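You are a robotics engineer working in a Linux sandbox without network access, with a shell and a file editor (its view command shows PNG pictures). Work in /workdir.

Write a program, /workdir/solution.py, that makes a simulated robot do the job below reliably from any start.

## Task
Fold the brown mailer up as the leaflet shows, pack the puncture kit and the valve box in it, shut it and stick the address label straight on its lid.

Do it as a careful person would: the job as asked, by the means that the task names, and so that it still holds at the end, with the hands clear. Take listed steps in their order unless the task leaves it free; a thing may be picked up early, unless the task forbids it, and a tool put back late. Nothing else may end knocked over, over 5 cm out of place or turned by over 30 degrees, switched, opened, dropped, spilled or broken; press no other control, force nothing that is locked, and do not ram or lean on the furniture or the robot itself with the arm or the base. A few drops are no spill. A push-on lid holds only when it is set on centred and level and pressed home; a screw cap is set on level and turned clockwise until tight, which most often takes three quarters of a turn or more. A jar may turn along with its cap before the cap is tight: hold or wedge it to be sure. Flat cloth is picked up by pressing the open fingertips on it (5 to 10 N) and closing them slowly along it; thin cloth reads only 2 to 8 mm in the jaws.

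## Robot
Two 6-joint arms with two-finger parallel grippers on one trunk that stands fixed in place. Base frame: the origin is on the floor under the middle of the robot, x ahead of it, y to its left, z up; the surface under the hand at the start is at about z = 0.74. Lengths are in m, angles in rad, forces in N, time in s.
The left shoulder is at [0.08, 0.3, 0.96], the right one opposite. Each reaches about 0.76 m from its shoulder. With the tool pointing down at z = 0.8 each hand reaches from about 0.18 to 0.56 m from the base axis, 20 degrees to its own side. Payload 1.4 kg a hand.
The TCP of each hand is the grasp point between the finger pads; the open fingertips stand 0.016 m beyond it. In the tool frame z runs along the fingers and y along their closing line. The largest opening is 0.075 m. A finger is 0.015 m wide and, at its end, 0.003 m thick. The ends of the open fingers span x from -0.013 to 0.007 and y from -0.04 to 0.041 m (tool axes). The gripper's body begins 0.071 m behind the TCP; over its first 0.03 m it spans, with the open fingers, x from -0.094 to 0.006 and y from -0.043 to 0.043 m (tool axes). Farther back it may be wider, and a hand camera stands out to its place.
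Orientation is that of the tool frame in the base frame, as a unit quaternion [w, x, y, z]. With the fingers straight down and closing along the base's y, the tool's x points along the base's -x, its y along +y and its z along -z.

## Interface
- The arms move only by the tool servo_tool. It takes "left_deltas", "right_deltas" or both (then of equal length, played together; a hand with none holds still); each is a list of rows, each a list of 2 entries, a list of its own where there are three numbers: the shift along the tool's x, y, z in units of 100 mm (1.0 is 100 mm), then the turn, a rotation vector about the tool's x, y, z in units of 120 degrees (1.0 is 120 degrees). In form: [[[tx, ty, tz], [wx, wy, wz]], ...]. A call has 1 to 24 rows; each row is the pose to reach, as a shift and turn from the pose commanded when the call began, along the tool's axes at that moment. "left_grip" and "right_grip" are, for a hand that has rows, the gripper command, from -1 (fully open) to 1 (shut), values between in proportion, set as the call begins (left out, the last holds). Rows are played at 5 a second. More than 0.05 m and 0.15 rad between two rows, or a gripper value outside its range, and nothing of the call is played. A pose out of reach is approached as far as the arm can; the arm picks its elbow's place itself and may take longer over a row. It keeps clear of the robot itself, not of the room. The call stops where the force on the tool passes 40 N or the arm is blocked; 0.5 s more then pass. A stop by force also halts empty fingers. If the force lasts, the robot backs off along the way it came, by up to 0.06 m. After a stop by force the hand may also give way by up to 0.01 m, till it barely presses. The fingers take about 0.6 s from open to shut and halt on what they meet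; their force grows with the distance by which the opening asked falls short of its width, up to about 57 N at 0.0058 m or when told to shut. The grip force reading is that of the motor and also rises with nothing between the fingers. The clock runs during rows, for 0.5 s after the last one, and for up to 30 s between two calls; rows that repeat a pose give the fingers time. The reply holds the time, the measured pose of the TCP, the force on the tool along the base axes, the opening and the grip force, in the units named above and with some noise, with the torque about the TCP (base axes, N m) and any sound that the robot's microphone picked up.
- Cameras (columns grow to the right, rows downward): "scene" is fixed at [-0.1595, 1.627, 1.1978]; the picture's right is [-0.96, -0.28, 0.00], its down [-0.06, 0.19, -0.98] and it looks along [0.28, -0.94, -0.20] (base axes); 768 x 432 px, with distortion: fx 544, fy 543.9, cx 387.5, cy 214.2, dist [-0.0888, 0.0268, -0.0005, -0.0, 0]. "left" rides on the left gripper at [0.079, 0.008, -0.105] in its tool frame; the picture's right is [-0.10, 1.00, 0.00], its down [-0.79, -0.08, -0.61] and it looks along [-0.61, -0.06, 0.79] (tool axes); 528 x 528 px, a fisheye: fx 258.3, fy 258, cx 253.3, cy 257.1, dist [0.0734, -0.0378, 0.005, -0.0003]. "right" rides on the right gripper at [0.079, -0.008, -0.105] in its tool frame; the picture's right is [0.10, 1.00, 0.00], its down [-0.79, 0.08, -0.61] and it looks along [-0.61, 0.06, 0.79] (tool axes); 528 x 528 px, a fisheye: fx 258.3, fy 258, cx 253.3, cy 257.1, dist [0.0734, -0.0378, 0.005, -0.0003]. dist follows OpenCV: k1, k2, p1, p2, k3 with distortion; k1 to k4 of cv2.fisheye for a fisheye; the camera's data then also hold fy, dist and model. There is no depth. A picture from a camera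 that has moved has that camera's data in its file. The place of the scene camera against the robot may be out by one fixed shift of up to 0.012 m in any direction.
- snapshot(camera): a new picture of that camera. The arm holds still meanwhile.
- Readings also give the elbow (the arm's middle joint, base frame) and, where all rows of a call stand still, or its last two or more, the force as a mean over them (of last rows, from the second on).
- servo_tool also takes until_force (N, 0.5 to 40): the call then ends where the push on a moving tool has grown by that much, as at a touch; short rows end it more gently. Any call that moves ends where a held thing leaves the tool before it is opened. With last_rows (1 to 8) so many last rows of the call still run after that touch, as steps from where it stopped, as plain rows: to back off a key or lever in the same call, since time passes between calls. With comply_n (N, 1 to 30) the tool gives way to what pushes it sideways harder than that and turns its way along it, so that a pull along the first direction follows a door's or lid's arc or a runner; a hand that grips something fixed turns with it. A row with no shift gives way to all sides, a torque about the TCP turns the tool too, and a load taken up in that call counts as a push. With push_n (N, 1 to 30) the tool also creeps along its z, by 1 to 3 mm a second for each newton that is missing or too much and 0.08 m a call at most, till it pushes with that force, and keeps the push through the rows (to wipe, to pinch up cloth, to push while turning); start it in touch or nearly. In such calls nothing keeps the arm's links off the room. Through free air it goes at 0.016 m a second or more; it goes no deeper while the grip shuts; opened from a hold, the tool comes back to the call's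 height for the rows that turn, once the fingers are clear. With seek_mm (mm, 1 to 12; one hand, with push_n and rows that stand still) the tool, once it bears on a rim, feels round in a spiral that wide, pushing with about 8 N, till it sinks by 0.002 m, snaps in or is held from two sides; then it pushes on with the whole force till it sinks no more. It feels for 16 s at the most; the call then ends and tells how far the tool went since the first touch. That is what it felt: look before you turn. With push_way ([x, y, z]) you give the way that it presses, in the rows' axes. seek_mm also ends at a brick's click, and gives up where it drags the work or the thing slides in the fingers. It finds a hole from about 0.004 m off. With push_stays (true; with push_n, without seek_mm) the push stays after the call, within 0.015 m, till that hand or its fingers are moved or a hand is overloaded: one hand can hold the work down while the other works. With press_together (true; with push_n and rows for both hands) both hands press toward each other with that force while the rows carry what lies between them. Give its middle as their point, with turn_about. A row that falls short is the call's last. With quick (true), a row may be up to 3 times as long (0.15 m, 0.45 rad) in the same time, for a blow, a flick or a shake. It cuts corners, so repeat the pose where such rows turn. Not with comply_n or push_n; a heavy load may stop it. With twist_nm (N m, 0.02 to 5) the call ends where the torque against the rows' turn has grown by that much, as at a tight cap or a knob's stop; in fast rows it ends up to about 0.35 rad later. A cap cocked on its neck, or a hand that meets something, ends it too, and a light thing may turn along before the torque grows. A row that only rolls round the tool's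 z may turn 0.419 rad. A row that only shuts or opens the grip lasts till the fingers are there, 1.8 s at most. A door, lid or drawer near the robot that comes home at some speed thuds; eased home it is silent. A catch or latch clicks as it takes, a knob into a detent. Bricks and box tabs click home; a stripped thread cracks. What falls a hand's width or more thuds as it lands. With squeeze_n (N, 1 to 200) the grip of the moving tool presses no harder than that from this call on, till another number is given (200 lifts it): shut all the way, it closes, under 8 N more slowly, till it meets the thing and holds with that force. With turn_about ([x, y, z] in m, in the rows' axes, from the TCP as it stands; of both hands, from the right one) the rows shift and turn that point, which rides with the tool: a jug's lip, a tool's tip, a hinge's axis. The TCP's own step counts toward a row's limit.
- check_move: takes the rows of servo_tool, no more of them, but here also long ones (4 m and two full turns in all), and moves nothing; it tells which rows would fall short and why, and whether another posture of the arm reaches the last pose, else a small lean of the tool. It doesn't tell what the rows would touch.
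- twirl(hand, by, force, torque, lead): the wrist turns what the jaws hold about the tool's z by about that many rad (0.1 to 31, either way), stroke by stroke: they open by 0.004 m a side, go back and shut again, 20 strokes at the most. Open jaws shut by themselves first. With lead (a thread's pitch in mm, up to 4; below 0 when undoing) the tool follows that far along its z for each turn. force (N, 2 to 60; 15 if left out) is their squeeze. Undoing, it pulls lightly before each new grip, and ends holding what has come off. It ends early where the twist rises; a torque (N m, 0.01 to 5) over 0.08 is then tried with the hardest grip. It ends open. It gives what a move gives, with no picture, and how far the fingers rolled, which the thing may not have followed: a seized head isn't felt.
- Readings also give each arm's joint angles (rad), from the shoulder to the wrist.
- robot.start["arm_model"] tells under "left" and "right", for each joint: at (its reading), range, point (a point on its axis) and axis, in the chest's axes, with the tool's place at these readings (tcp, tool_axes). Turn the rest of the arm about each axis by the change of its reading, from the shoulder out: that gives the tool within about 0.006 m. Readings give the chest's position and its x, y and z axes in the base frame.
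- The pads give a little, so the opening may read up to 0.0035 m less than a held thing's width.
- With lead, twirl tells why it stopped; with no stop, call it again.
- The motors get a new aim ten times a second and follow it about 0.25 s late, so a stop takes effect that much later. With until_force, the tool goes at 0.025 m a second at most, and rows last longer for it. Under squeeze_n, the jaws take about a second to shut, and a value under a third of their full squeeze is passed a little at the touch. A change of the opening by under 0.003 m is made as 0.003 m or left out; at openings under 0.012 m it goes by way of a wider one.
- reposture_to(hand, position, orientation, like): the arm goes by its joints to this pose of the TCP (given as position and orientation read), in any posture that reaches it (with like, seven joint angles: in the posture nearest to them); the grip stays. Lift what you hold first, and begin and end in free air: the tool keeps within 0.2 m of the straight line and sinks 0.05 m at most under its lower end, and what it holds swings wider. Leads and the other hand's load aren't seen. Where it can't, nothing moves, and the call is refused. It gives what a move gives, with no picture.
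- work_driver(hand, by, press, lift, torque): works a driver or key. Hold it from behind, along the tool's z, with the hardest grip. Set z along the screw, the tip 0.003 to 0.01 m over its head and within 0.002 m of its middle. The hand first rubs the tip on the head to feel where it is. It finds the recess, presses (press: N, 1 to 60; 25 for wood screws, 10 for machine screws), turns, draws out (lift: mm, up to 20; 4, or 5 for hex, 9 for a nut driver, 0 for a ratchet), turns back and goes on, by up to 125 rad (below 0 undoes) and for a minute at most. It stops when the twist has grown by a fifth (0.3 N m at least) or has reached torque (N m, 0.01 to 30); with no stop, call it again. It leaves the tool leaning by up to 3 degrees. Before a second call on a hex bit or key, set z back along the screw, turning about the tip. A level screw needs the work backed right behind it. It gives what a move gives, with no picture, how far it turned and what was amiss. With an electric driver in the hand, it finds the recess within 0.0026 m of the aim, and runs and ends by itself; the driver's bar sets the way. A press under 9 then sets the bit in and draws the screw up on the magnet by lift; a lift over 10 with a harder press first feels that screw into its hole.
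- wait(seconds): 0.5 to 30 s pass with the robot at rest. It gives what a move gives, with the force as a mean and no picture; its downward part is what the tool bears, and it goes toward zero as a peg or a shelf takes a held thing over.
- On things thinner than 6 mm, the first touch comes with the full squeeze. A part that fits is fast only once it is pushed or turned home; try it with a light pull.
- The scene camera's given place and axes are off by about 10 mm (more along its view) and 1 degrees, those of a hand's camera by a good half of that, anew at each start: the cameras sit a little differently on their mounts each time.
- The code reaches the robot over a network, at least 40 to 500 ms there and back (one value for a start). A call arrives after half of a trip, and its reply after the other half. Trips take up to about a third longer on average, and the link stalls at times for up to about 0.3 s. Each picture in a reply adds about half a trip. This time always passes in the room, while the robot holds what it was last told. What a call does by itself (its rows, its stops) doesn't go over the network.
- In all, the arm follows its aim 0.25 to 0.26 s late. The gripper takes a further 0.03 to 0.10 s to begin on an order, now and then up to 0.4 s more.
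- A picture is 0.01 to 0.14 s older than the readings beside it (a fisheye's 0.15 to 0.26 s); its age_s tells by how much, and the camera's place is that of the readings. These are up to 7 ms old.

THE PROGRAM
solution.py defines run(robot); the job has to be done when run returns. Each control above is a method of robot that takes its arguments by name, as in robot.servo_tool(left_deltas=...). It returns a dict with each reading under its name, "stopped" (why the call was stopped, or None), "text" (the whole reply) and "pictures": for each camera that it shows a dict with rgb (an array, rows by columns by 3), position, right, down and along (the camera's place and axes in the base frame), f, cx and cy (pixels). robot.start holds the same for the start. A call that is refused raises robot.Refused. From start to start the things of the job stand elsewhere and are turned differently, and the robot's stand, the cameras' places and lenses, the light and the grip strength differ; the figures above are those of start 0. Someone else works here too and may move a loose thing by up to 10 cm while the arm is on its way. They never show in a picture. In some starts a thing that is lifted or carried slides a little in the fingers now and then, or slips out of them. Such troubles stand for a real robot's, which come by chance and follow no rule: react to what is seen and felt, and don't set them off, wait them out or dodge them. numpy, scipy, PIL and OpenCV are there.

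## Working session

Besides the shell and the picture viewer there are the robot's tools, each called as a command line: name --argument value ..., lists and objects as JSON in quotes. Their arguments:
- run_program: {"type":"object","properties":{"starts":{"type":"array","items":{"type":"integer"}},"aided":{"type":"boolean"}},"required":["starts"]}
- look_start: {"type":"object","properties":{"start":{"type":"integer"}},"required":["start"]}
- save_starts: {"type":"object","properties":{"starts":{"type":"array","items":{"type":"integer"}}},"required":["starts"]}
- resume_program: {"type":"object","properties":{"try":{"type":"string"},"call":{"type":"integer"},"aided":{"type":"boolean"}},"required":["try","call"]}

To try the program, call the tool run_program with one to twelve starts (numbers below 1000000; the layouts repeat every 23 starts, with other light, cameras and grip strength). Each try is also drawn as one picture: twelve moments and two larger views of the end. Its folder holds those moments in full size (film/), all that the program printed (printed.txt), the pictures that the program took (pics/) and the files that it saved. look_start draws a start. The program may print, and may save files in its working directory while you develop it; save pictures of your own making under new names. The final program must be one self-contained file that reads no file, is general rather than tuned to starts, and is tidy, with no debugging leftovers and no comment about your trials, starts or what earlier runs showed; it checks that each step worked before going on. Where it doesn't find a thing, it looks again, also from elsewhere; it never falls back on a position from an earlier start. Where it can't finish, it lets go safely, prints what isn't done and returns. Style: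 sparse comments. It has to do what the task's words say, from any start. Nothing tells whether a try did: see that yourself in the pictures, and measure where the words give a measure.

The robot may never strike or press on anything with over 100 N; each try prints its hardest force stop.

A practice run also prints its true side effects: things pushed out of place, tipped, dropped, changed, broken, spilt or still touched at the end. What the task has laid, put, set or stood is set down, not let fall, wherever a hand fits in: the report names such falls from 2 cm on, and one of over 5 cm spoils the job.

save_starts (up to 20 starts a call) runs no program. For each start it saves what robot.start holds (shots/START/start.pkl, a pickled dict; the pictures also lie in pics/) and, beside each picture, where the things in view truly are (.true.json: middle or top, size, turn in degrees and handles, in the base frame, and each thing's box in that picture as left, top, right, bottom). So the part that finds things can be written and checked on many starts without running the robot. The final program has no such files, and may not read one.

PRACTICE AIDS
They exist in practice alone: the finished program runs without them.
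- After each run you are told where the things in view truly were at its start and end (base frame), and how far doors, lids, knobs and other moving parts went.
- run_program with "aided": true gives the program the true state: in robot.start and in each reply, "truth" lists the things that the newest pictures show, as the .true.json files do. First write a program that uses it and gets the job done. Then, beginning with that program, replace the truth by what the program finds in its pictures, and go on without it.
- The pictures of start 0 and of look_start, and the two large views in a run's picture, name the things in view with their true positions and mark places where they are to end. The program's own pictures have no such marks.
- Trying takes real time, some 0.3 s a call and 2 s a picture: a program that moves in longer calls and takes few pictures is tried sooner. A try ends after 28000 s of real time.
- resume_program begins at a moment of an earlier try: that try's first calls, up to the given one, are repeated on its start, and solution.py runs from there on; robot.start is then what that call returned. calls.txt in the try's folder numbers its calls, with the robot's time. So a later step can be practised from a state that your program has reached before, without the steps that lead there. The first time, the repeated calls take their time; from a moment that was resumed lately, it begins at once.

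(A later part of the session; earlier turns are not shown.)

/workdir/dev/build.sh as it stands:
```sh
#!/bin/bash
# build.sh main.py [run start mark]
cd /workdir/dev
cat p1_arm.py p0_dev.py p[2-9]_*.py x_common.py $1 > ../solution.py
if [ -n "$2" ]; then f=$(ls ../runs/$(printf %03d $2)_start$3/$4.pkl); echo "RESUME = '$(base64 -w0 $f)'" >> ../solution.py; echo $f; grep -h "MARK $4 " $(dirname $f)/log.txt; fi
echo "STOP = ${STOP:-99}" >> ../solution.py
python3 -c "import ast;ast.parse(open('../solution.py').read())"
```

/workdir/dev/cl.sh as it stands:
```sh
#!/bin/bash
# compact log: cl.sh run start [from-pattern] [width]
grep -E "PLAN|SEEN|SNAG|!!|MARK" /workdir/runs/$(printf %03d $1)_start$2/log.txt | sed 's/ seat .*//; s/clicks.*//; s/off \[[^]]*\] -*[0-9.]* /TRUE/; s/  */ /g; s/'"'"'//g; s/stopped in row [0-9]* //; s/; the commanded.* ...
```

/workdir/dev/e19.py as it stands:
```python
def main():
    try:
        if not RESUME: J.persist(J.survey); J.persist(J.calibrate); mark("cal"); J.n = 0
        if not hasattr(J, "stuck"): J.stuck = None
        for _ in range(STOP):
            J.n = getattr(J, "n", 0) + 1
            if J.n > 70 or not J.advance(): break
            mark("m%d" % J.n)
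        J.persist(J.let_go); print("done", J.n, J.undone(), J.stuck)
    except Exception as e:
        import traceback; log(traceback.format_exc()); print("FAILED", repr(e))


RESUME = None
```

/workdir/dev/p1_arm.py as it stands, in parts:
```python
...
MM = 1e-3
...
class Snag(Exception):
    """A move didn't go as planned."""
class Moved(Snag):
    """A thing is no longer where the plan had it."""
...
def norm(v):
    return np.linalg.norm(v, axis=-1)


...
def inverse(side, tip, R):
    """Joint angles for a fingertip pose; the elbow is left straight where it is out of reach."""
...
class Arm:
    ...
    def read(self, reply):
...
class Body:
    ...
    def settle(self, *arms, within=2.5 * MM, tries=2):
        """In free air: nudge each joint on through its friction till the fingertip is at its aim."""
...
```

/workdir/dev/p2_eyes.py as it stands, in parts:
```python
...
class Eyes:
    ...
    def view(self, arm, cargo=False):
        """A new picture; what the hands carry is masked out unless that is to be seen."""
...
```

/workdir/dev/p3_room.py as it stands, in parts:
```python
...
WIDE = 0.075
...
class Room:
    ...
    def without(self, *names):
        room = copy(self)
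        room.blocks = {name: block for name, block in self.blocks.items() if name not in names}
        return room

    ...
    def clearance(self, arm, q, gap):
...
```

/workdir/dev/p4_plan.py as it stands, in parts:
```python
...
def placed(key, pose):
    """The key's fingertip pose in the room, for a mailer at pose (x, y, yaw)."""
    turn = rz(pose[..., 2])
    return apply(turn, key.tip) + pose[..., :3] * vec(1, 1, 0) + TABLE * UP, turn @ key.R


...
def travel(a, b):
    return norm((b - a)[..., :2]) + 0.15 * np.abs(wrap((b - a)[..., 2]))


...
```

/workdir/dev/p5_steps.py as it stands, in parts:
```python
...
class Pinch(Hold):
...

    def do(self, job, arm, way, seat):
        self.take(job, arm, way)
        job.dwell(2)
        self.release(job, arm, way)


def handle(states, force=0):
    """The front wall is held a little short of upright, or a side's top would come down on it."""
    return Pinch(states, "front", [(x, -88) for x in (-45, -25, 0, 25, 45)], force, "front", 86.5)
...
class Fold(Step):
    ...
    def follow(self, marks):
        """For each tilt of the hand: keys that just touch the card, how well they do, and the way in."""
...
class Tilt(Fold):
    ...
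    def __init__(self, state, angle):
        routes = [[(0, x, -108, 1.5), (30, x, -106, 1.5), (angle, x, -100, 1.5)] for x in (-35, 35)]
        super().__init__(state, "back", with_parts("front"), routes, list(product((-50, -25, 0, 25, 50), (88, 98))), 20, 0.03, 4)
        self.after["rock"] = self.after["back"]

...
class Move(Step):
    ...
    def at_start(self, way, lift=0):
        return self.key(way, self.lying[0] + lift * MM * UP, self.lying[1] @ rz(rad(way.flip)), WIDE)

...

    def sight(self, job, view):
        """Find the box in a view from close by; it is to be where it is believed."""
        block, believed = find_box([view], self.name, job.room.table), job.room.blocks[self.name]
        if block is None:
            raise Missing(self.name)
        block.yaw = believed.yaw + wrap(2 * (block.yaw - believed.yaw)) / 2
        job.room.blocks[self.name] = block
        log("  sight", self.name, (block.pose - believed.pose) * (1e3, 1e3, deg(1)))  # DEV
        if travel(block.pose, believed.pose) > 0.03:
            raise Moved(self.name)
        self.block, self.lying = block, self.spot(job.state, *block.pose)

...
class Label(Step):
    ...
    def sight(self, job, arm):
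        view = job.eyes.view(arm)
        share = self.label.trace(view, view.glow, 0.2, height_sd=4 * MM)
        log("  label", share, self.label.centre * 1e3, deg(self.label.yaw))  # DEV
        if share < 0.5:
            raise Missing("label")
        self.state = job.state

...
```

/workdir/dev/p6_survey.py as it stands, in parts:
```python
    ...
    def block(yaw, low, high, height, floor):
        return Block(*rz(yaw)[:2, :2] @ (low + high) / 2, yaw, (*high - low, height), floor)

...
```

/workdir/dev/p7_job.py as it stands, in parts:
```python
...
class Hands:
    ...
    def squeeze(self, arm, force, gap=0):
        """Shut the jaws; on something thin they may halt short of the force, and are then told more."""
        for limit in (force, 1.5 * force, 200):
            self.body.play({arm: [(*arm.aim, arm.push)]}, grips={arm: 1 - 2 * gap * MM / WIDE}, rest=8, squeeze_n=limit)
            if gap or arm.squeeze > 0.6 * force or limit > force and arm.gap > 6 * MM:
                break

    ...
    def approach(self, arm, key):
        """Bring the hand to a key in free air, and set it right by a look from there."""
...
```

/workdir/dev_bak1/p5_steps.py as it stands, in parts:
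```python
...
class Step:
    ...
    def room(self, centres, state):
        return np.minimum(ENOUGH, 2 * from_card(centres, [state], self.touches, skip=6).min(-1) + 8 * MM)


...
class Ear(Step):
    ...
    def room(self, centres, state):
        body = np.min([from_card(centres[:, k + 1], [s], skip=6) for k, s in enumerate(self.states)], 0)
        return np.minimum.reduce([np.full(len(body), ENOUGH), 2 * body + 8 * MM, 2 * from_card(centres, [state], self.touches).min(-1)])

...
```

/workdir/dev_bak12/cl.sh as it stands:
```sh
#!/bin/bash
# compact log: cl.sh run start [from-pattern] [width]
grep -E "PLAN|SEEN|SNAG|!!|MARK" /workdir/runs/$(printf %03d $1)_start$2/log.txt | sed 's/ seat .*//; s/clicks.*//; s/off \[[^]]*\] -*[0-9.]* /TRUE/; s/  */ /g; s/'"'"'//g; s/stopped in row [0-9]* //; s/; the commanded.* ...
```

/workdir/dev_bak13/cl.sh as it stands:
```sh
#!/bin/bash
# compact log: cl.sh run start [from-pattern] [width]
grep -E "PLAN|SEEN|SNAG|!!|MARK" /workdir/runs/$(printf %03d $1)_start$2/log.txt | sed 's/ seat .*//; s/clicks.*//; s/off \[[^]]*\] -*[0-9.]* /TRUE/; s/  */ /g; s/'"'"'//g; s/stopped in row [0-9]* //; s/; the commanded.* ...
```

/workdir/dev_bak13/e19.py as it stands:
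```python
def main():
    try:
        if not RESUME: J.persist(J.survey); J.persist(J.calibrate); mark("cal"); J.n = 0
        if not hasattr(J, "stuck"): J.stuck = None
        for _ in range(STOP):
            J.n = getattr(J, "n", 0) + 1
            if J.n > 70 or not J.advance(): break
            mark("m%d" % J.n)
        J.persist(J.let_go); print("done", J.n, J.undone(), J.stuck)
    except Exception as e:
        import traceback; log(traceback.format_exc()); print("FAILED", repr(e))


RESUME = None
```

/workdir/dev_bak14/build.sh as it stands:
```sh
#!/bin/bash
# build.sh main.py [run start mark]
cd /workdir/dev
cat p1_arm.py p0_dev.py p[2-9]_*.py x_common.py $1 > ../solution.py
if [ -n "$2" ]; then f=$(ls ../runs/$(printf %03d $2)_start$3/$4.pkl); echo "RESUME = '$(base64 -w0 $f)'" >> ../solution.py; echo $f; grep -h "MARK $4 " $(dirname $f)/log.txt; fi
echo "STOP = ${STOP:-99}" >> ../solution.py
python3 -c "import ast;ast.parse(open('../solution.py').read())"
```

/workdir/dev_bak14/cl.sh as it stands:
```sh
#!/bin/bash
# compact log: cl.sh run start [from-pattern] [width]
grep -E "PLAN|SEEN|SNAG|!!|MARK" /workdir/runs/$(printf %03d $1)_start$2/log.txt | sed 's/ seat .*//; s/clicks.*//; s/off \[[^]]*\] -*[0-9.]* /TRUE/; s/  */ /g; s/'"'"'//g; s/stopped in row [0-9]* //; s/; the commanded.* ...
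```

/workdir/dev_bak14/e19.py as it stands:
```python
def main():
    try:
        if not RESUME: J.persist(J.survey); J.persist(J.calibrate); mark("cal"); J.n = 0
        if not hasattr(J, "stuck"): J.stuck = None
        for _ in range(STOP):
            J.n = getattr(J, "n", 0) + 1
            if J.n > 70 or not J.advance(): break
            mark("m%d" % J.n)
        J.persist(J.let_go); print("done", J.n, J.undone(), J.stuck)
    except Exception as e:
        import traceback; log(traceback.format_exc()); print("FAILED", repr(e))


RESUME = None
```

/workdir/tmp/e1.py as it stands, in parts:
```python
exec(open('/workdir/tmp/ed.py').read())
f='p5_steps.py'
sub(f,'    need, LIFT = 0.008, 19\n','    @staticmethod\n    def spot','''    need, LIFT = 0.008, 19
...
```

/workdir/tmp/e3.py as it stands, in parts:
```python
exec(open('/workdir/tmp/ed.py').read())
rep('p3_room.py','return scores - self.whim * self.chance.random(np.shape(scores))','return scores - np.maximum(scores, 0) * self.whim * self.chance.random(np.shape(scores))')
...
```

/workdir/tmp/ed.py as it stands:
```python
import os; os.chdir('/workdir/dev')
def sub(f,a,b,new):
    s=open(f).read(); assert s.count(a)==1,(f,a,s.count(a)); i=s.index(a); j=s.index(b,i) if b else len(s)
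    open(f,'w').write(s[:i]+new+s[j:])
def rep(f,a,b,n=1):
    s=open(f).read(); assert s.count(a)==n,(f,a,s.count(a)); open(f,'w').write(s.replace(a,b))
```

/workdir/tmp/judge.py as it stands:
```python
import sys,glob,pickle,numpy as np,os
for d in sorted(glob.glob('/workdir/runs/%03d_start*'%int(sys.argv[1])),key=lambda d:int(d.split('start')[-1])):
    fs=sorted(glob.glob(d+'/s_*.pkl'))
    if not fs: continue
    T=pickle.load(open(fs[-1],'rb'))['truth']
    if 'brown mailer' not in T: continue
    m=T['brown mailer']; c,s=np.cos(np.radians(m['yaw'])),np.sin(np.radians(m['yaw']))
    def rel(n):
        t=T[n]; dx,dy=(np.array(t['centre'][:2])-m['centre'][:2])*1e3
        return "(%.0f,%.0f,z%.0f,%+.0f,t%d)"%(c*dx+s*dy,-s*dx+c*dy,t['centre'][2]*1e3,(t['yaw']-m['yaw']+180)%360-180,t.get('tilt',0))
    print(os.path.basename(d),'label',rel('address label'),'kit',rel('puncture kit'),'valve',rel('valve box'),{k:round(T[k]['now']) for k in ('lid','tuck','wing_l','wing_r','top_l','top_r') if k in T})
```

```bash
cd /workdir/dev; python3 /workdir/tmp/judge.py 82 | cut -c1-110; ./cl.sh 82 36 . 200 | tail -5; awk '/PLAN Pack|PLAN aside/{n=NR} {l[NR]=$0} END{for(i=n;i<=NR;i++)print l[i]}' ../runs/082_start36/log.txt | sed 's/ w\[[^]]*\]//' | cut -c1-200 | head -48
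```

```text
082_start23 label (18,-4,z796,-1,t2) kit (28,1,z751,+90,t0) valve (-32,5,z751,+90,t0) {'lid': 91, 'tuck': 88, 
082_start25 label (17,-1,z796,+0,t2) kit (28,-0,z751,-90,t0) valve (-34,2,z751,+91,t0) {'lid': 91, 'tuck': 89,
082_start26 label (16,2,z796,+1,t2) kit (24,4,z751,-90,t0) valve (-40,6,z751,+90,t0) {'lid': 91, 'tuck': 89, '
082_start27 label (18,4,z796,+1,t2) kit (28,4,z751,+91,t0) valve (-35,3,z751,-90,t0) {'lid': 91, 'tuck': 88, '
082_start28 label (155,406,z815,+88,t0) kit (-206,-287,z748,-1,t0) valve (-212,-135,z748,-166,t0) {'lid': 0, '
082_start30 label (19,1,z796,+0,t2) kit (26,0,z751,-90,t0) valve (-36,2,z751,+90,t0) {'lid': 91, 'tuck': 88, '
082_start31 label (23,-2,z796,+0,t2) kit (27,-2,z751,+90,t0) valve (-35,1,z751,-90,t0) {'lid': 91, 'tuck': 88,
082_start32 label (18,1,z796,+0,t2) kit (32,2,z751,+90,t0) valve (-26,-2,z751,+90,t0) {'lid': 92, 'tuck': 88, 
082_start35 label (18,-5,z796,-1,t2) kit (26,3,z751,+90,t0) valve (-37,3,z751,-91,t0) {'lid': 91, 'tuck': 89, 
082_start36 label (517,-43,z815,-18,t0) kit (-18,-178,z748,-97,t0) valve (-302,-46,z748,+123,t0) {'lid': -1, '
082_start39 label (20,6,z796,-1,t2) kit (27,1,z751,+90,t0) valve (-34,3,z751,+89,t0) {'lid': 91, 'tuck': 88, '
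082_start42 label (18,-0,z796,+1,t2) kit (25,-0,z751,-90,t0) valve (-36,3,z751,-90,t0) {'lid': 91, 'tuck': 88,
m17@501 Seat top_l 26.4 l =>  0.95 [404.7 166.4 -88.6] {} TRUE{top_r: (90, 93), inner_r: (90, 87), top_l: (90, 82)} 
m18@516 aside puncture kit 7 aside puncture kit 7 |SNAG Missing puncture kit =>  0.28 [403.4 165.8 -88.7] {} TRUE{top_r: (90, 93), inner_r: (90, 87), inner_l: (90, 85)} 
 =>  0.24 [403.4 165.8 -88.7] {} TRUE{top_r: (90, 93), inner_r: (90, 87), top_l: (90, 95), inner_l: (90, 85)} 
 =>  0.39 [403.4 165.8 -88.7] {} TRUE{top_r: (90, 93), inner_r: (90, 87), top_l: (90, 95), inner_l: (90, 85)} 

PLAN aside puncture kit 73 13.3 (180, -30, 0, 20)
   route [0, 1] cost 0.54 tight [ 56.1 115.3] 
517 r [356.3  -5.9 248.5] e [-146.8  140.8   18.5] F [-1.  1.  1.] g 40.3/0 
518 r [ 502.2 -145.6  229.6] e [-0.8  1.  -0.4] F [0. 1. 1.] g 40.3/0  
   route [0, 1] cost 0.28 tight [115.1  12.5] 
519 l [-130.5 -169.4   56.7] e [ 0.5 -2.3  1.7] F [-1. -0.  1.] g 74.9/0  
520 l [-130.5 -167.2   54.9] e [ 0.5 -0.1 -0.1] F [-1. -2.  1.] g 74.9/0  kit=(241, 246, 748, 168, 0)
521 snap left kit=(239, 237, 748, 168, 0)
  fit 0.94 [127] off [-10.6   4.8] 1.3 {'top_r': (90, 93), 'inner_r': (90, 87), 'top_l': (90, 82), 'inner_l': (90, 97)}
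522 l [-130.4 -168.7   54.3] e [ 0.6 -1.7 -0.7] F [-1.  2. -0.] g 74.9/0  kit=(238, 221, 748, 167, 0)
  box puncture kit 10.989121446544814
  sight puncture kit [ -5.3 -28.1  -0.3]
523 l [-104.9 -170.8   45.1] e [-1.4  1.1 10.1] F [-4.  1. 11.] g 74.5/0 mailer=(415, 150, 741, -90, 0)
524 l [-104.7 -170.9   45.1] e [-1.3  0.9 10.1] F [-7.  1. 14.] g 74.5/0  
525 l [-104.8 -171.1   44.6] e [-1.3  0.8  9.6] F [-7.  0. 15.] g 74.5/0  
526 l [-103.9 -171.8   41.8] e [-0.4  0.  36.8] F [-9. -3. 30.] g 74.2/0 top_l=88.9 outer_l=91 inner_l=90.3
527 l [-103.8 -173.8   41.6] e [-0.4 -2.  36.6] F [-11.  -3.  30.] g 74.2/0 
528 l [-103.9 -173.8   41.6] e [-0.4 -2.  36.6] F [-9. -2. 30.] g 74.2/0 
529 l [-101.8 -188.     4.3] e [  1.6 -16.1  -0.7] F [-1. -1.  2.] g 0.0/45 mailer=(413, 173, 821, -84, 73) top_l=95.0 outer_l=90 inner_l=85.4 lid=-1
SNAG Missing puncture kit
530 l [-101.8 -188.     4.3] e [  1.6 -16.1  -0.7] F [-1. -1.  1.] g 0.0/44 
531 l [-105.  -159.3   29.9] e [ 1.2 -4.7 -5.4] F [ 0.  1. -1.] g 0.0/44  mailer=(413, 182, 821, -93, 73)
   route [0, 3, 1] cost 0.34 tight [ -5.6 115.3] 
532 l [-174.5 -129.7  225.1] e [ 2.7 -0.3 -4.9] F [ 0.  0. -1.] g 0.0/45  mailer=(413, 185, 821, -96, 73)
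   route [0, 1] cost 0.02 tight [115.3 115.3] 
533 l [-174.7 -130.   226.2] e [ 2.4 -0.6 -3.8] F [ 1. -0. -1.] g 74.9/0  
534 snap left 
   route [0, 1] cost 0.11 tight [115.3 153.3] 
535 l [-164.1  -68.7  283. ] e [ 1.7  0.9 -7. ] F [ 0.  0. -1.] g 74.9/0  
536 snap left 
   route [0, 1] cost 0.20 tight [153.3  81.7] 
537 l [-30.6  17.1 289.9] e [  3.2  -0.2 -10.1] F [-0.  0. -0.] g 74.9/0 
538 snap left 
   route [0, 1] cost 0.22 tight [81.7 94.6] 
539 l [117.8 -46.8 251.9] e [ 3.  -0.7 -8.1] F [-2. -2. -3.] g 74.9/0  
540 snap left 
   route [0, 1] cost 0.36 tight [ 94.6 115.3] 
541 l [-175.4 -129.8  225. ] e [ 1.7 -0.4 -5. ] F [1. 2. 0.] g 74.9/0  
   route [0, 1] cost 0.02 tight [115.2 115.3] 
542 r [ 502.1 -145.7  229.1] e [-0.5 -0.7 -0.9] F [0. 2. 0.] g 74.9/0  
543 snap right 
   route [0, 1] cost 0.11 tight [115.3 153.3] 
544 r [494.1 -84.3 289.5] e [ 0.1  0.5 -0.5] F [ 0. -3. -3.] g 74.9/0  
545 snap right 
   route [0, 1] cost 0.19 tight [153.3 153.5] 
546 r [367.    8.6 296. ] e [ 0.9  0.4 -4. ] F [-0.  0.  0.] g 74.9/0  
547 snap right 
   route [0, 1] cost 0.22 tight [153.5 147.9] 
```

```bash
cd /workdir/dev; ./cl.sh 82 28 . 200; awk '/PLAN Tilt/{n++} n==1' ../runs/082_start28/log.txt | sed 's/ w\[[^]]*\]//' | cut -c1-200 | head -36
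```

```text
cal@31 aside puncture kit 6 =>  0.97 [ 300.6 93.5 -167. ] {} TRUE{} 
m1@56 Slide 28.2  =>  0.98 [ 350. 140.5 -151.4] {} TRUE{} 
m2@74 Prise front 25.5 l =>  0.97 [ 347.9 143. -151.2] {front: 7} TRUE{} 
m3@92 Prise front 24.8 l =>  0.98 [ 347.7 144.1 -150.9] {front: 12} TRUE{} 
m4@109 Tilt back 24.5 l =>  0.97 [ 348.4 146.9 -150.7] {front: 15, back: 6} TRUE{front: (15, 20)} 
m5@137 Tilt back 25.1 l =>  0.98 [ 346.7 146.1 -150.6] {front: 22} TRUE{} 
m6@165 Tilt back 25.1 l =>  0.98 [ 346.7 146.8 -150.6] {} TRUE{} 
m7@193 Tilt back 24.6 l =>  0.98 [ 347.6 148.4 -150.9] {} TRUE{} 
m8@221 Tilt back 24.9 l =>  0.98 [ 345.6 148.2 -150.9] {} TRUE{} 
m9@254 Tilt back 22.7 l =>  0.98 [ 345.2 148.7 -151. ] {} TRUE{} 
m10@284 Tilt back 18.4 l
PLAN Tilt back 24.5 left 180/-20/-45 180/-20/-45 180/-20/-45 180/-20/-45 seat [50. 98.  3.] (150, 0, 15)
   route [0, 1] cost 0.17 tight [63.2  8.2] 
110 r [50.9 97.9 14.3] e [ 0.9 -0.1  1.3] F [ 3.  1. -0.] g 0.0/35  
111 snap right 
  fit 0.97 [172] off [-2.5  2.6] 0.0 {}
112 r [49.6 97.9 11.7] e [-0.4 -0.1 -1.3] F [2. 1. 1.] g 0.0/35  
113 r [49.5 94.5  5.5] e [-0.5 -3.5  2.5] F [-0.  2. 22.] g 0.0/35  
   route [0, 1] cost 0.35 tight [114.9   1. ] 
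114 l [ -37.6 -108.7   21.5] e [ 1.5 -0.5 -0.5] F [ 0.  1. -0.] g 29.6/0  
115 snap left 
  fit 0.92 [151] off [-4.5  1.7] 0.0 {}
116 l [ -38.  -108.3   21.4] e [ 1.2 -0.1 -0.6] F [-1. -1. -2.] g 29.6/0  
117 l [ -41.5 -107.5   12.3] e [-2.4  0.7 -1.7] F [2. 1. 2.] g 29.6/0  
118 l [ -37.  -100.3   12.5] e [-2.  -2.6 -1.5] F [-3. -1.  0.] g 29.6/0  
119 l [-33.1 -92.8  47.9] e [ 1.9 -0.4 -2. ] F [-1. -1. -2.] g 29.6/1  mailer=(351, 141, 752, -151, 9) front=19 back=9
    bear 1.7
120 l [-34.1 -80.3  81.3] e [ 0.9 -0.8 -2.6] F [ 0. -1. -3.] g 29.6/0  mailer=(352, 139, 763, -151, 20) front=21 back=20
    bear 2.0
121 l [-34.3 -62.9 108. ] e [ 0.7 -3.1 -5.6] F [-0. -2. -4.] g 29.8/2  mailer=(354, 135, 772, -151, 29) front=29 back=28 lid=1 top_r=-2 inner_r=-2
    bear 2.6
122 l [-36.9 -28.7 144.8] e [-1.9  7.1  7.8] F [-1. -0. -2.] g 29.6/0 mailer=(350, 142, 747, -151, 5) back=5 outer_r=1 top_r=-1 front=20 inner_r=-1
    bear 4.3
123 l [-36.9  -3.6 160.1] e [-1.9  4.3  5. ] F [-1. -0. -1.] g 29.6/0 
    bear 1.5
124 l [-36.7  22.1 166.7] e [-1.7 -0.7 -0.3] F [ 2. -1.  1.] g 29.6/0  
    bear 0.0
125 l [-35.2  54.1 171.8] e [-0.2 -1.1 -0.7] F [ 2. -1. -1.] g 29.6/0  
    bear 0.3
126 l [-36.5  56.2 172.6] e [-1.5  1.   0.1] F [ 1. -1.  0.] g 29.6/0  
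    bear 0.7
128 l [-35.8 -79.4  83.1] e [-0.8  0.1 -0.8] F [1. 0. 0.] g 29.6/0  outer_l=1
129 l [ -50.4 -105.8  110.8] e [-1.7  0.3  0.3] F [ 0.  1. -1.] g 29.6/0  
   route [0, 1] cost 0.27 tight [ 23.5 115.3] 
130 l [ -29.8 -208.4  229.9] e [-0.5 -0.1 -0.1] F [ 0.  0. -2.] g 29.6/0  
131 r [ 54.6 101.   29. ] e [ 2.7 -3.6 -2.8] F [-3. -0. -1.] g 0.0/35  mailer=(350, 143, 742, -151, 0) back=6 lid=0
   route [0, 1] cost 0.34 tight [26.7 65.2] 
```

```bash
cd /workdir/dev; grep -h "sight " ../runs/082_start*/log.txt | sed 's/.*\[//; s/\]//' | awk '{d=sqrt($1*$1+$2*$2)+2.6*sqrt($3*$3); printf "%d\n", d}' | sort -n | tr '\n' ' '; echo; for s in 35 36; do grep -B6 "SNAG Missing" ../runs/082_start$s/log.txt | cut -c1-150 | head -8; done
cat > /workdir/tmp/e.py <<'E'
exec(open('/workdir/tmp/ed.py').read())
rep('p5_steps.py','''[[(0, x, -108, 1.5), (30, x, -106, 1.5), (angle, x, -100, 1.5)] for x in (-35, 35)]''','''[[(0, x, -108, 1.5), (22, x, -99, 1.5), (45, x, -93, 1.5), (angle, x, -92, 1.5)] for x in (-35, 35)]''')
rep('p5_steps.py','''    def sight(self, job, view):
        """Find the box in a view from close by; it is to be where it is believed."""''','''    def sight(self, job, view, within=0.03):
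        """Find the box in a view from close by; it is to be where it is believed."""''')
rep('p5_steps.py','''        if travel(block.pose, believed.pose) > 0.03:''','''        if travel(block.pose, believed.pose) > within:''')
rep('p5_steps.py','''    def do(self, job, arm, way, seat):
        self.sight(job, job.approach(arm, self.at_start(way, 50)))
        job.follow(arm, [self.at_start(way, 30)], 0.04)
        job.body.settle(arm)
        job.follow(arm, [self.at_start(way)], 0.04)
        job.body.settle(arm)
        job.squeeze(arm, 9)
''','''    def reach(self, job, arm, way):
        """Bring the open jaws down round the box, once it is seen to lie still and to leave them room."""
        planned = self.block.pose
        self.sight(job, job.approach(arm, self.at_start(way, 50)))
        self.sight(job, job.eyes.view(arm), 0.012)
        low = inverse(arm.side, *placed(self.at_start(way, 10), job.state))
        if travel(planned, self.block.pose) > 0.008 and job.room.without(self.name).clearance(arm, low, WIDE) < 0:
            raise Moved(self.name)
        for lift in (30, 15, 0):
            job.follow(arm, [self.at_start(way, lift)], 0.04)
            job.body.settle(arm)
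            if norm(arm.tip - arm.aim[0]) > 7 * MM:
                job.follow(arm, [self.at_start(way, 50)], 0.04)
                raise Snag(f"something is in the way of the {self.name}")

    def do(self, job, arm, way, seat):
        self.reach(job, arm, way)
        job.squeeze(arm, 9)
''')
E
python3 /workdir/tmp/e.py; STOP=1 ./build.sh e19.py 82 28 m4
```

```text
0 0 0 1 1 1 1 1 1 1 1 1 2 2 2 2 2 2 2 2 2 2 2 3 3 3 3 3 3 3 3 3 3 3 4 4 4 4 4 4 4 4 4 4 5 5 5 5 5 5 5 5 5 5 5 5 5 6 6 6 7 7 7 8 8 9 9 9 10 15 16 16 19 29 54 55 63 68 
559 l [-35.8   1.   13.5] e [-2.2 -4.   1.5] F [-2. -3.  5.] g 44.2/12  box=(409, 72, 755, 177, 11)
560 l [-35.2   0.8  14.2] e [-1.6 -4.1  2.2] F [-0.  0. -1.] g 53.1/0  box=(409, 73, 751, 177, 0)
561 l [-34.   -9.8  91.7] e [-0.5  1.2 -0.3] F [-0.  0. -2.] g 53.1/0  
562 l [-33.4 -10.2  92.6] e [0.2 0.8 0.6] F [-1. -0. -2.] g 74.9/0  
563 snap left 
  box valve box 0
SNAG Missing valve box
524 l [-104.7 -170.9   45.1] e [-1.3  0.9 10.1] F [-7.  1. 14.] g 74.5/0  
525 l [-104.8 -171.1   44.6] e [-1.3  0.8  9.6] F [-7.  0. 15.] g 74.5/0  
526 l [-103.9 -171.8   41.8] e [-0.4  0.  36.8] F [-9. -3. 30.] g 74.2/0 w[-1.9 -0.8  0.9] top_l=88.9 outer_l=91 inner_l=90.3
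527 l [-103.8 -173.8   41.6] e [-0.4 -2.  36.6] F [-11.  -3.  30.] g 74.2/0 w[-2.3 -0.9  1. ] 
528 l [-103.9 -173.8   41.6] e [-0.4 -2.  36.6] F [-9. -2. 30.] g 74.2/0 w[-2.3 -0.9  0.9] 
529 l [-101.8 -188.     4.3] e [  1.6 -16.1  -0.7] F [-1. -1.  2.] g 0.0/45 w[-3.2  0.5 -0.1] mailer=(413, 173, 821, -84, 73) top_l=95.0 outer_l=90 in
SNAG Missing puncture kit
../runs/082_start28/m4.pkl
MARK m4 109
```

resume_program --try "082_start28" --call 109 --aided true

```text
start 28: the program ran to its end; ended at 376 s after 30 calls; force stops 0; side effects: none; picture: runs/083_start28/film.png
truly, at the start (base frame, m): brown mailer middle [0.301, 0.09, 0.741], turned -167.0 degrees; puncture kit middle [0.268, 0.28, 0.748], turned 99.0 degrees; brown mailer inside top [0.302, 0.086, 0.743], turned -167.0 degrees; valve box middle [0.468, 0.365, 0.748], turned 43.0 degrees; address label middle [0.409, -0.286, 0.815], turned -63.0 degrees; brown mailer right back ear middle [0.217, -0.019, 0.741], turned to 0.0 degrees (shut 90.0, open 0.0); brown mailer back wall middle [0.321, 0.004, 0.741], turned to -0.0 degrees (shut 90.0, open 0.0); brown mailer front wall middle [0.281, 0.177, 0.741], turned to 0.0 degrees (shut 90.0, open 0.0); brown mailer right lid wing middle [0.252, -0.104, 0.741], turned to 0.0 degrees (shut 90.0, open 0.0); brown mailer left front ear middle [0.385, 0.2, 0.741], turned to -0.0 degrees (shut 90.0, open 0.0); brown mailer lid middle [0.341, -0.081, 0.741], turned to -0.0 degrees (shut 90.0, open 0.0); brown mailer right outer wall middle [0.193, 0.065, 0.741], turned to 0.0 degrees (shut 90.0, open 0.0); brown mailer right wall top middle [0.163, 0.058, 0.741], turned to -0.0 degrees (shut 90.0, open 0.0); brown mailer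 left outer wall middle [0.409, 0.116, 0.741], turned to 0.0 degrees (shut 90.0, open 0.0); brown mailer right inner wall middle [0.133, 0.051, 0.741], turned to -0.0 degrees (shut 90.0, open 0.0); brown mailer tuck flap middle [0.36, -0.163, 0.741], turned to -0.0 degrees (shut 90.0, open 0.0)
truly, at the end (base frame, m): brown mailer middle [0.35, 0.142, 0.742], turned -151.0 degrees; puncture kit middle [0.389, 0.495, 0.748], turned -152.0 degrees; brown mailer inside top [0.352, 0.139, 0.743], turned -151.0 degrees; valve box middle [0.468, 0.365, 0.748], turned 43.0 degrees; address label middle [0.409, -0.286, 0.815], turned -63.0 degrees; brown mailer front wall middle [0.309, 0.217, 0.754], turned to 28.2 degrees (shut 90.0, open 0.0); brown mailer left front ear middle [0.403, 0.268, 0.754], turned to 0.0 degrees (shut 90.0, open 0.0); label feeder middle [0.432, -0.274, 0.777], turned -63.0 degrees; brown mailer right front ear middle [0.215, 0.165, 0.754], turned to 0.0 degrees (shut 90.0, open 0.0); brown mailer left outer wall middle [0.447, 0.196, 0.742], turned to 0.5 degrees (shut 90.0, open 0.0); brown mailer left wall top middle [0.474, 0.211, 0.742], turned to -0.0 degrees (shut 90.0, open 0.0); brown mailer right outer wall middle [0.253, 0.089, 0.742], turned to 1.0 degrees (shut 90.0, open 0.0); brown mailer left inner wall middle [0.501, 0.225, 0.742], turned to -0.0 degrees (shut 90.0, open 0.0); brown mailer right wall top middle [0.226, 0.074, 0.742], turned to -1.0 degrees (shut 90.0, open 0.0); brown mailer right inner wall middle [0.199, 0.059, 0.742], turned to -1.0 degrees (shut 90.0, open 0.0); brown mailer right lid wing middle [0.355, -0.057, 0.755], turned to 0.3 degrees (shut 90.0, open 0.0)
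truly, parts that move: brown mailer right back ear turns from 90 (shut) to 0 (open) degrees: 0 at the start, 0 to 0.3 on the way, 0.3 at the end; brown mailer back wall turns from 90 (shut) to 0 (open) degrees: -0 at the start, -0 to 28.3 on the way, 6.4 at the end; brown mailer front wall turns from 90 (shut) to 0 (open) degrees: 0 at the start, 0 to 36.8 on the way, 28.2 at the end; brown mailer right lid wing turns from 90 (shut) to 0 (open) degrees: 0 at the start, 0 to 0.3 on the way, 0.3 at the end; brown mailer left front ear turns from 90 (shut) to 0 (open) degrees: -0 at the start, -0 to -0 on the way, 0 at the end; brown mailer lid turns from 90 (shut) to 0 (open) degrees: -0 at the start, -0 to 0.8 on the way, 0.5 at the end; brown mailer right outer wall turns from 90 (shut) to 0 (open) degrees: 0 at the start, 0 to 1 on the way, 1 at the end; brown mailer right wall top turns from 90 (shut) to 0 (open) degrees: -0 at the start, -2.2 to -0 on the way, -1 at the end
done 5 ["the mailer isn't folded", "the puncture kit isn't packed", "the valve box isn't packed", "the lid isn't shut", "the label isn't stuck on straight"] None
```

```bash
cd /workdir/dev; wc -l p*.py x_common.py e19.py; ls ../runs/083_start28 ../runs/083_start28/film; cat ../runs/083_start28/log.txt | cut -c1-220 | head -120
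```

```text
    53 p0_dev.py
   381 p1_arm.py
   510 p2_eyes.py
   246 p3_room.py
   235 p4_plan.py
   843 p5_steps.py
   135 p6_survey.py
   432 p7_job.py
    15 pics.py
    58 x_common.py
    14 e19.py
  2922 total
../runs/083_start28:
calls.txt
film
film.png
log.txt
m5.pkl
pics
printed.txt
rec.pkl
s_0137.pkl
solution.py
v_0111.pkl
v_0115.pkl
v_0133.pkl
v_0136.pkl

../runs/083_start28/film:
00_0s.png
01_19s.png
02_37s.png
03_61s.png
04_93s.png
05_115s.png
06_162s.png
07_197s.png
08_238s.png
09_286s.png
10_331s.png
11_376s.png
PLAN Tilt back 24.5 left 180/-20/-45 180/-20/-45 180/-20/-45 180/-20/-45 seat [50. 98.  3.] (150, 0, 15)
   route [0, 1] cost 0.17 tight [63.2  8.2] 
110 r [50.4 98.  13.9] e [0.4 0.  0.9] F [2. 1. 1.] g 0.0/35  
111 snap right 
  fit 0.97 [172] off [-2.5  2.6] 0.0 {}
112 r [49.6 98.3 13.6] e [-0.4  0.3  0.6] F [1. 0. 0.] g 0.0/35  
113 r [51.2 95.2  4.6] e [ 1.2 -2.8  1.6] F [-2.  2. 22.] g 0.0/34  
   route [0, 1] cost 0.35 tight [115.   1.] 
114 l [ -37.4 -108.7   21.8] e [ 1.7 -0.5 -0.3] F [-0.  1.  1.] g 29.6/0  
115 snap left 
  fit 0.94 [147] off [-4.4  1.6] -0.0 {}
116 l [ -39.1 -108.1   21.6] e [ 0.   0.1 -0.4] F [-1. -0. -0.] g 29.6/0  
117 l [ -41.  -107.2   12.4] e [-1.9  1.  -1.6] F [ 0. -1.  3.] g 29.6/0  
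118 l [ -37.5 -100.9   12.4] e [-2.5 -3.1 -1.6] F [-3. -3.  0.] g 29.6/0  
119 l [-34.  -90.5  45.4] e [ 1.  -1.  -1.7] F [-1. -1. -2.] g 29.6/1  mailer=(350, 141, 751, -151, 9) front=20 back=9
    bear 1.7
120 l [-34.5 -76.2  75.9] e [ 0.5 -2.3 -2.4] F [-0. -2. -2.] g 29.6/1  mailer=(352, 139, 761, -151, 19) front=24 back=18
    bear 2.0
121 l [-35.1 -58.1 100.6] e [-0.1 -5.  -5.8] F [ 0. -3. -4.] g 29.8/2 w[-1.6 -0.2  0.2] mailer=(354, 135, 772, -151, 29) front=28 back=28 lid=1 top_r=-2 inner_r=-2
    bear 2.9
122 l [-37.6 -22.3 136.6] e [-2.6  7.9  9.1] F [-1. -0. -1.] g 29.6/0 w[1.8 0.3 0.1] mailer=(350, 142, 747, -151, 5) back=5 outer_r=1 top_r=-1 inner_r=-1 outer_l=1
    bear 5.0
123 l [-35.8   0.2 150.8] e [-0.8  4.8  5.2] F [-0. -0. -2.] g 29.6/0 w[ 1.9 -0.3  0.2] 
    bear 2.0
124 l [-36.5  24.2 159. ] e [-1.5  0.2  0.9] F [ 3. -2.  0.] g 29.6/0  
    bear 0.1
125 l [-34.4  53.4 164.3] e [ 0.6 -1.2 -0.2] F [ 2. -1.  0.] g 29.6/0  
    bear 0.0
126 l [-36.7  56.2 164.6] e [-1.7  1.6  0.1] F [ 2. -1. -0.] g 29.6/0  
    bear 0.5
128 l [-36.3 -74.   79.2] e [-1.3 -0.   0.9] F [0. 0. 1.] g 29.6/0  
129 l [-50.  -99.6 105. ] e [-1.3  1.   0.1] F [ 0. -0. -1.] g 29.6/0  
   route [0, 1] cost 0.27 tight [ 16.1 115.3] 
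130 l [ -29.4 -208.   230. ] e [-0.4  0.4 -0. ] F [-1.  1. -1.] g 29.6/0  
131 r [ 55.8 101.4  28.7] e [ 4.  -3.2 -3.2] F [-2. -0. -1.] g 0.0/35  mailer=(350, 142, 742, -151, 0) back=6 lid=0
   route [0, 1] cost 0.34 tight [26.7 65.2] 
132 r [ 63.7  38.1 217.8] e [-0.1  2.  -3.3] F [-0.  0. -1.] g 0.0/35  outer_l=0
133 snap right 
   route [0, 1] cost 0.57 tight [ 65.2 115.3] 
134 r [300.4 386.9 230.8] e [-0.1  0.5  0.8] F [-1. -0.  1.] g 0.0/35  
   route [0, 1] cost 0.32 tight [115.3  75.4] 
135 l [ 58.7   8.  217.8] e [ 0.9 -0.6  1.5] F [-1.  1.  1.] g 29.6/0  
136 snap left 
  amiss set() 0.9835616438356164
137 snap scene 
  SEEN 0.98 [ 348.   146.3 -150.6] {'front': 26, 'back': 7} off [-2.   4.3] 0.4 {'front': (26, 28)} clicks 0
  box puncture kit 0
  box valve box 1.1246683293648114
MARK m5 137
138 l [ 63.    8.7 216.8] e [ 1.7 -0.   1.7] F [-1.  1.  1.] g 29.6/0  
   route [0, 1] cost 0.32 tight [ 74.5 115.3] 
139 l [ -26.3 -206.5  229.5] e [ 0.9  0.5 -0.5] F [ 2. -0. -1.] g 29.6/0  
```

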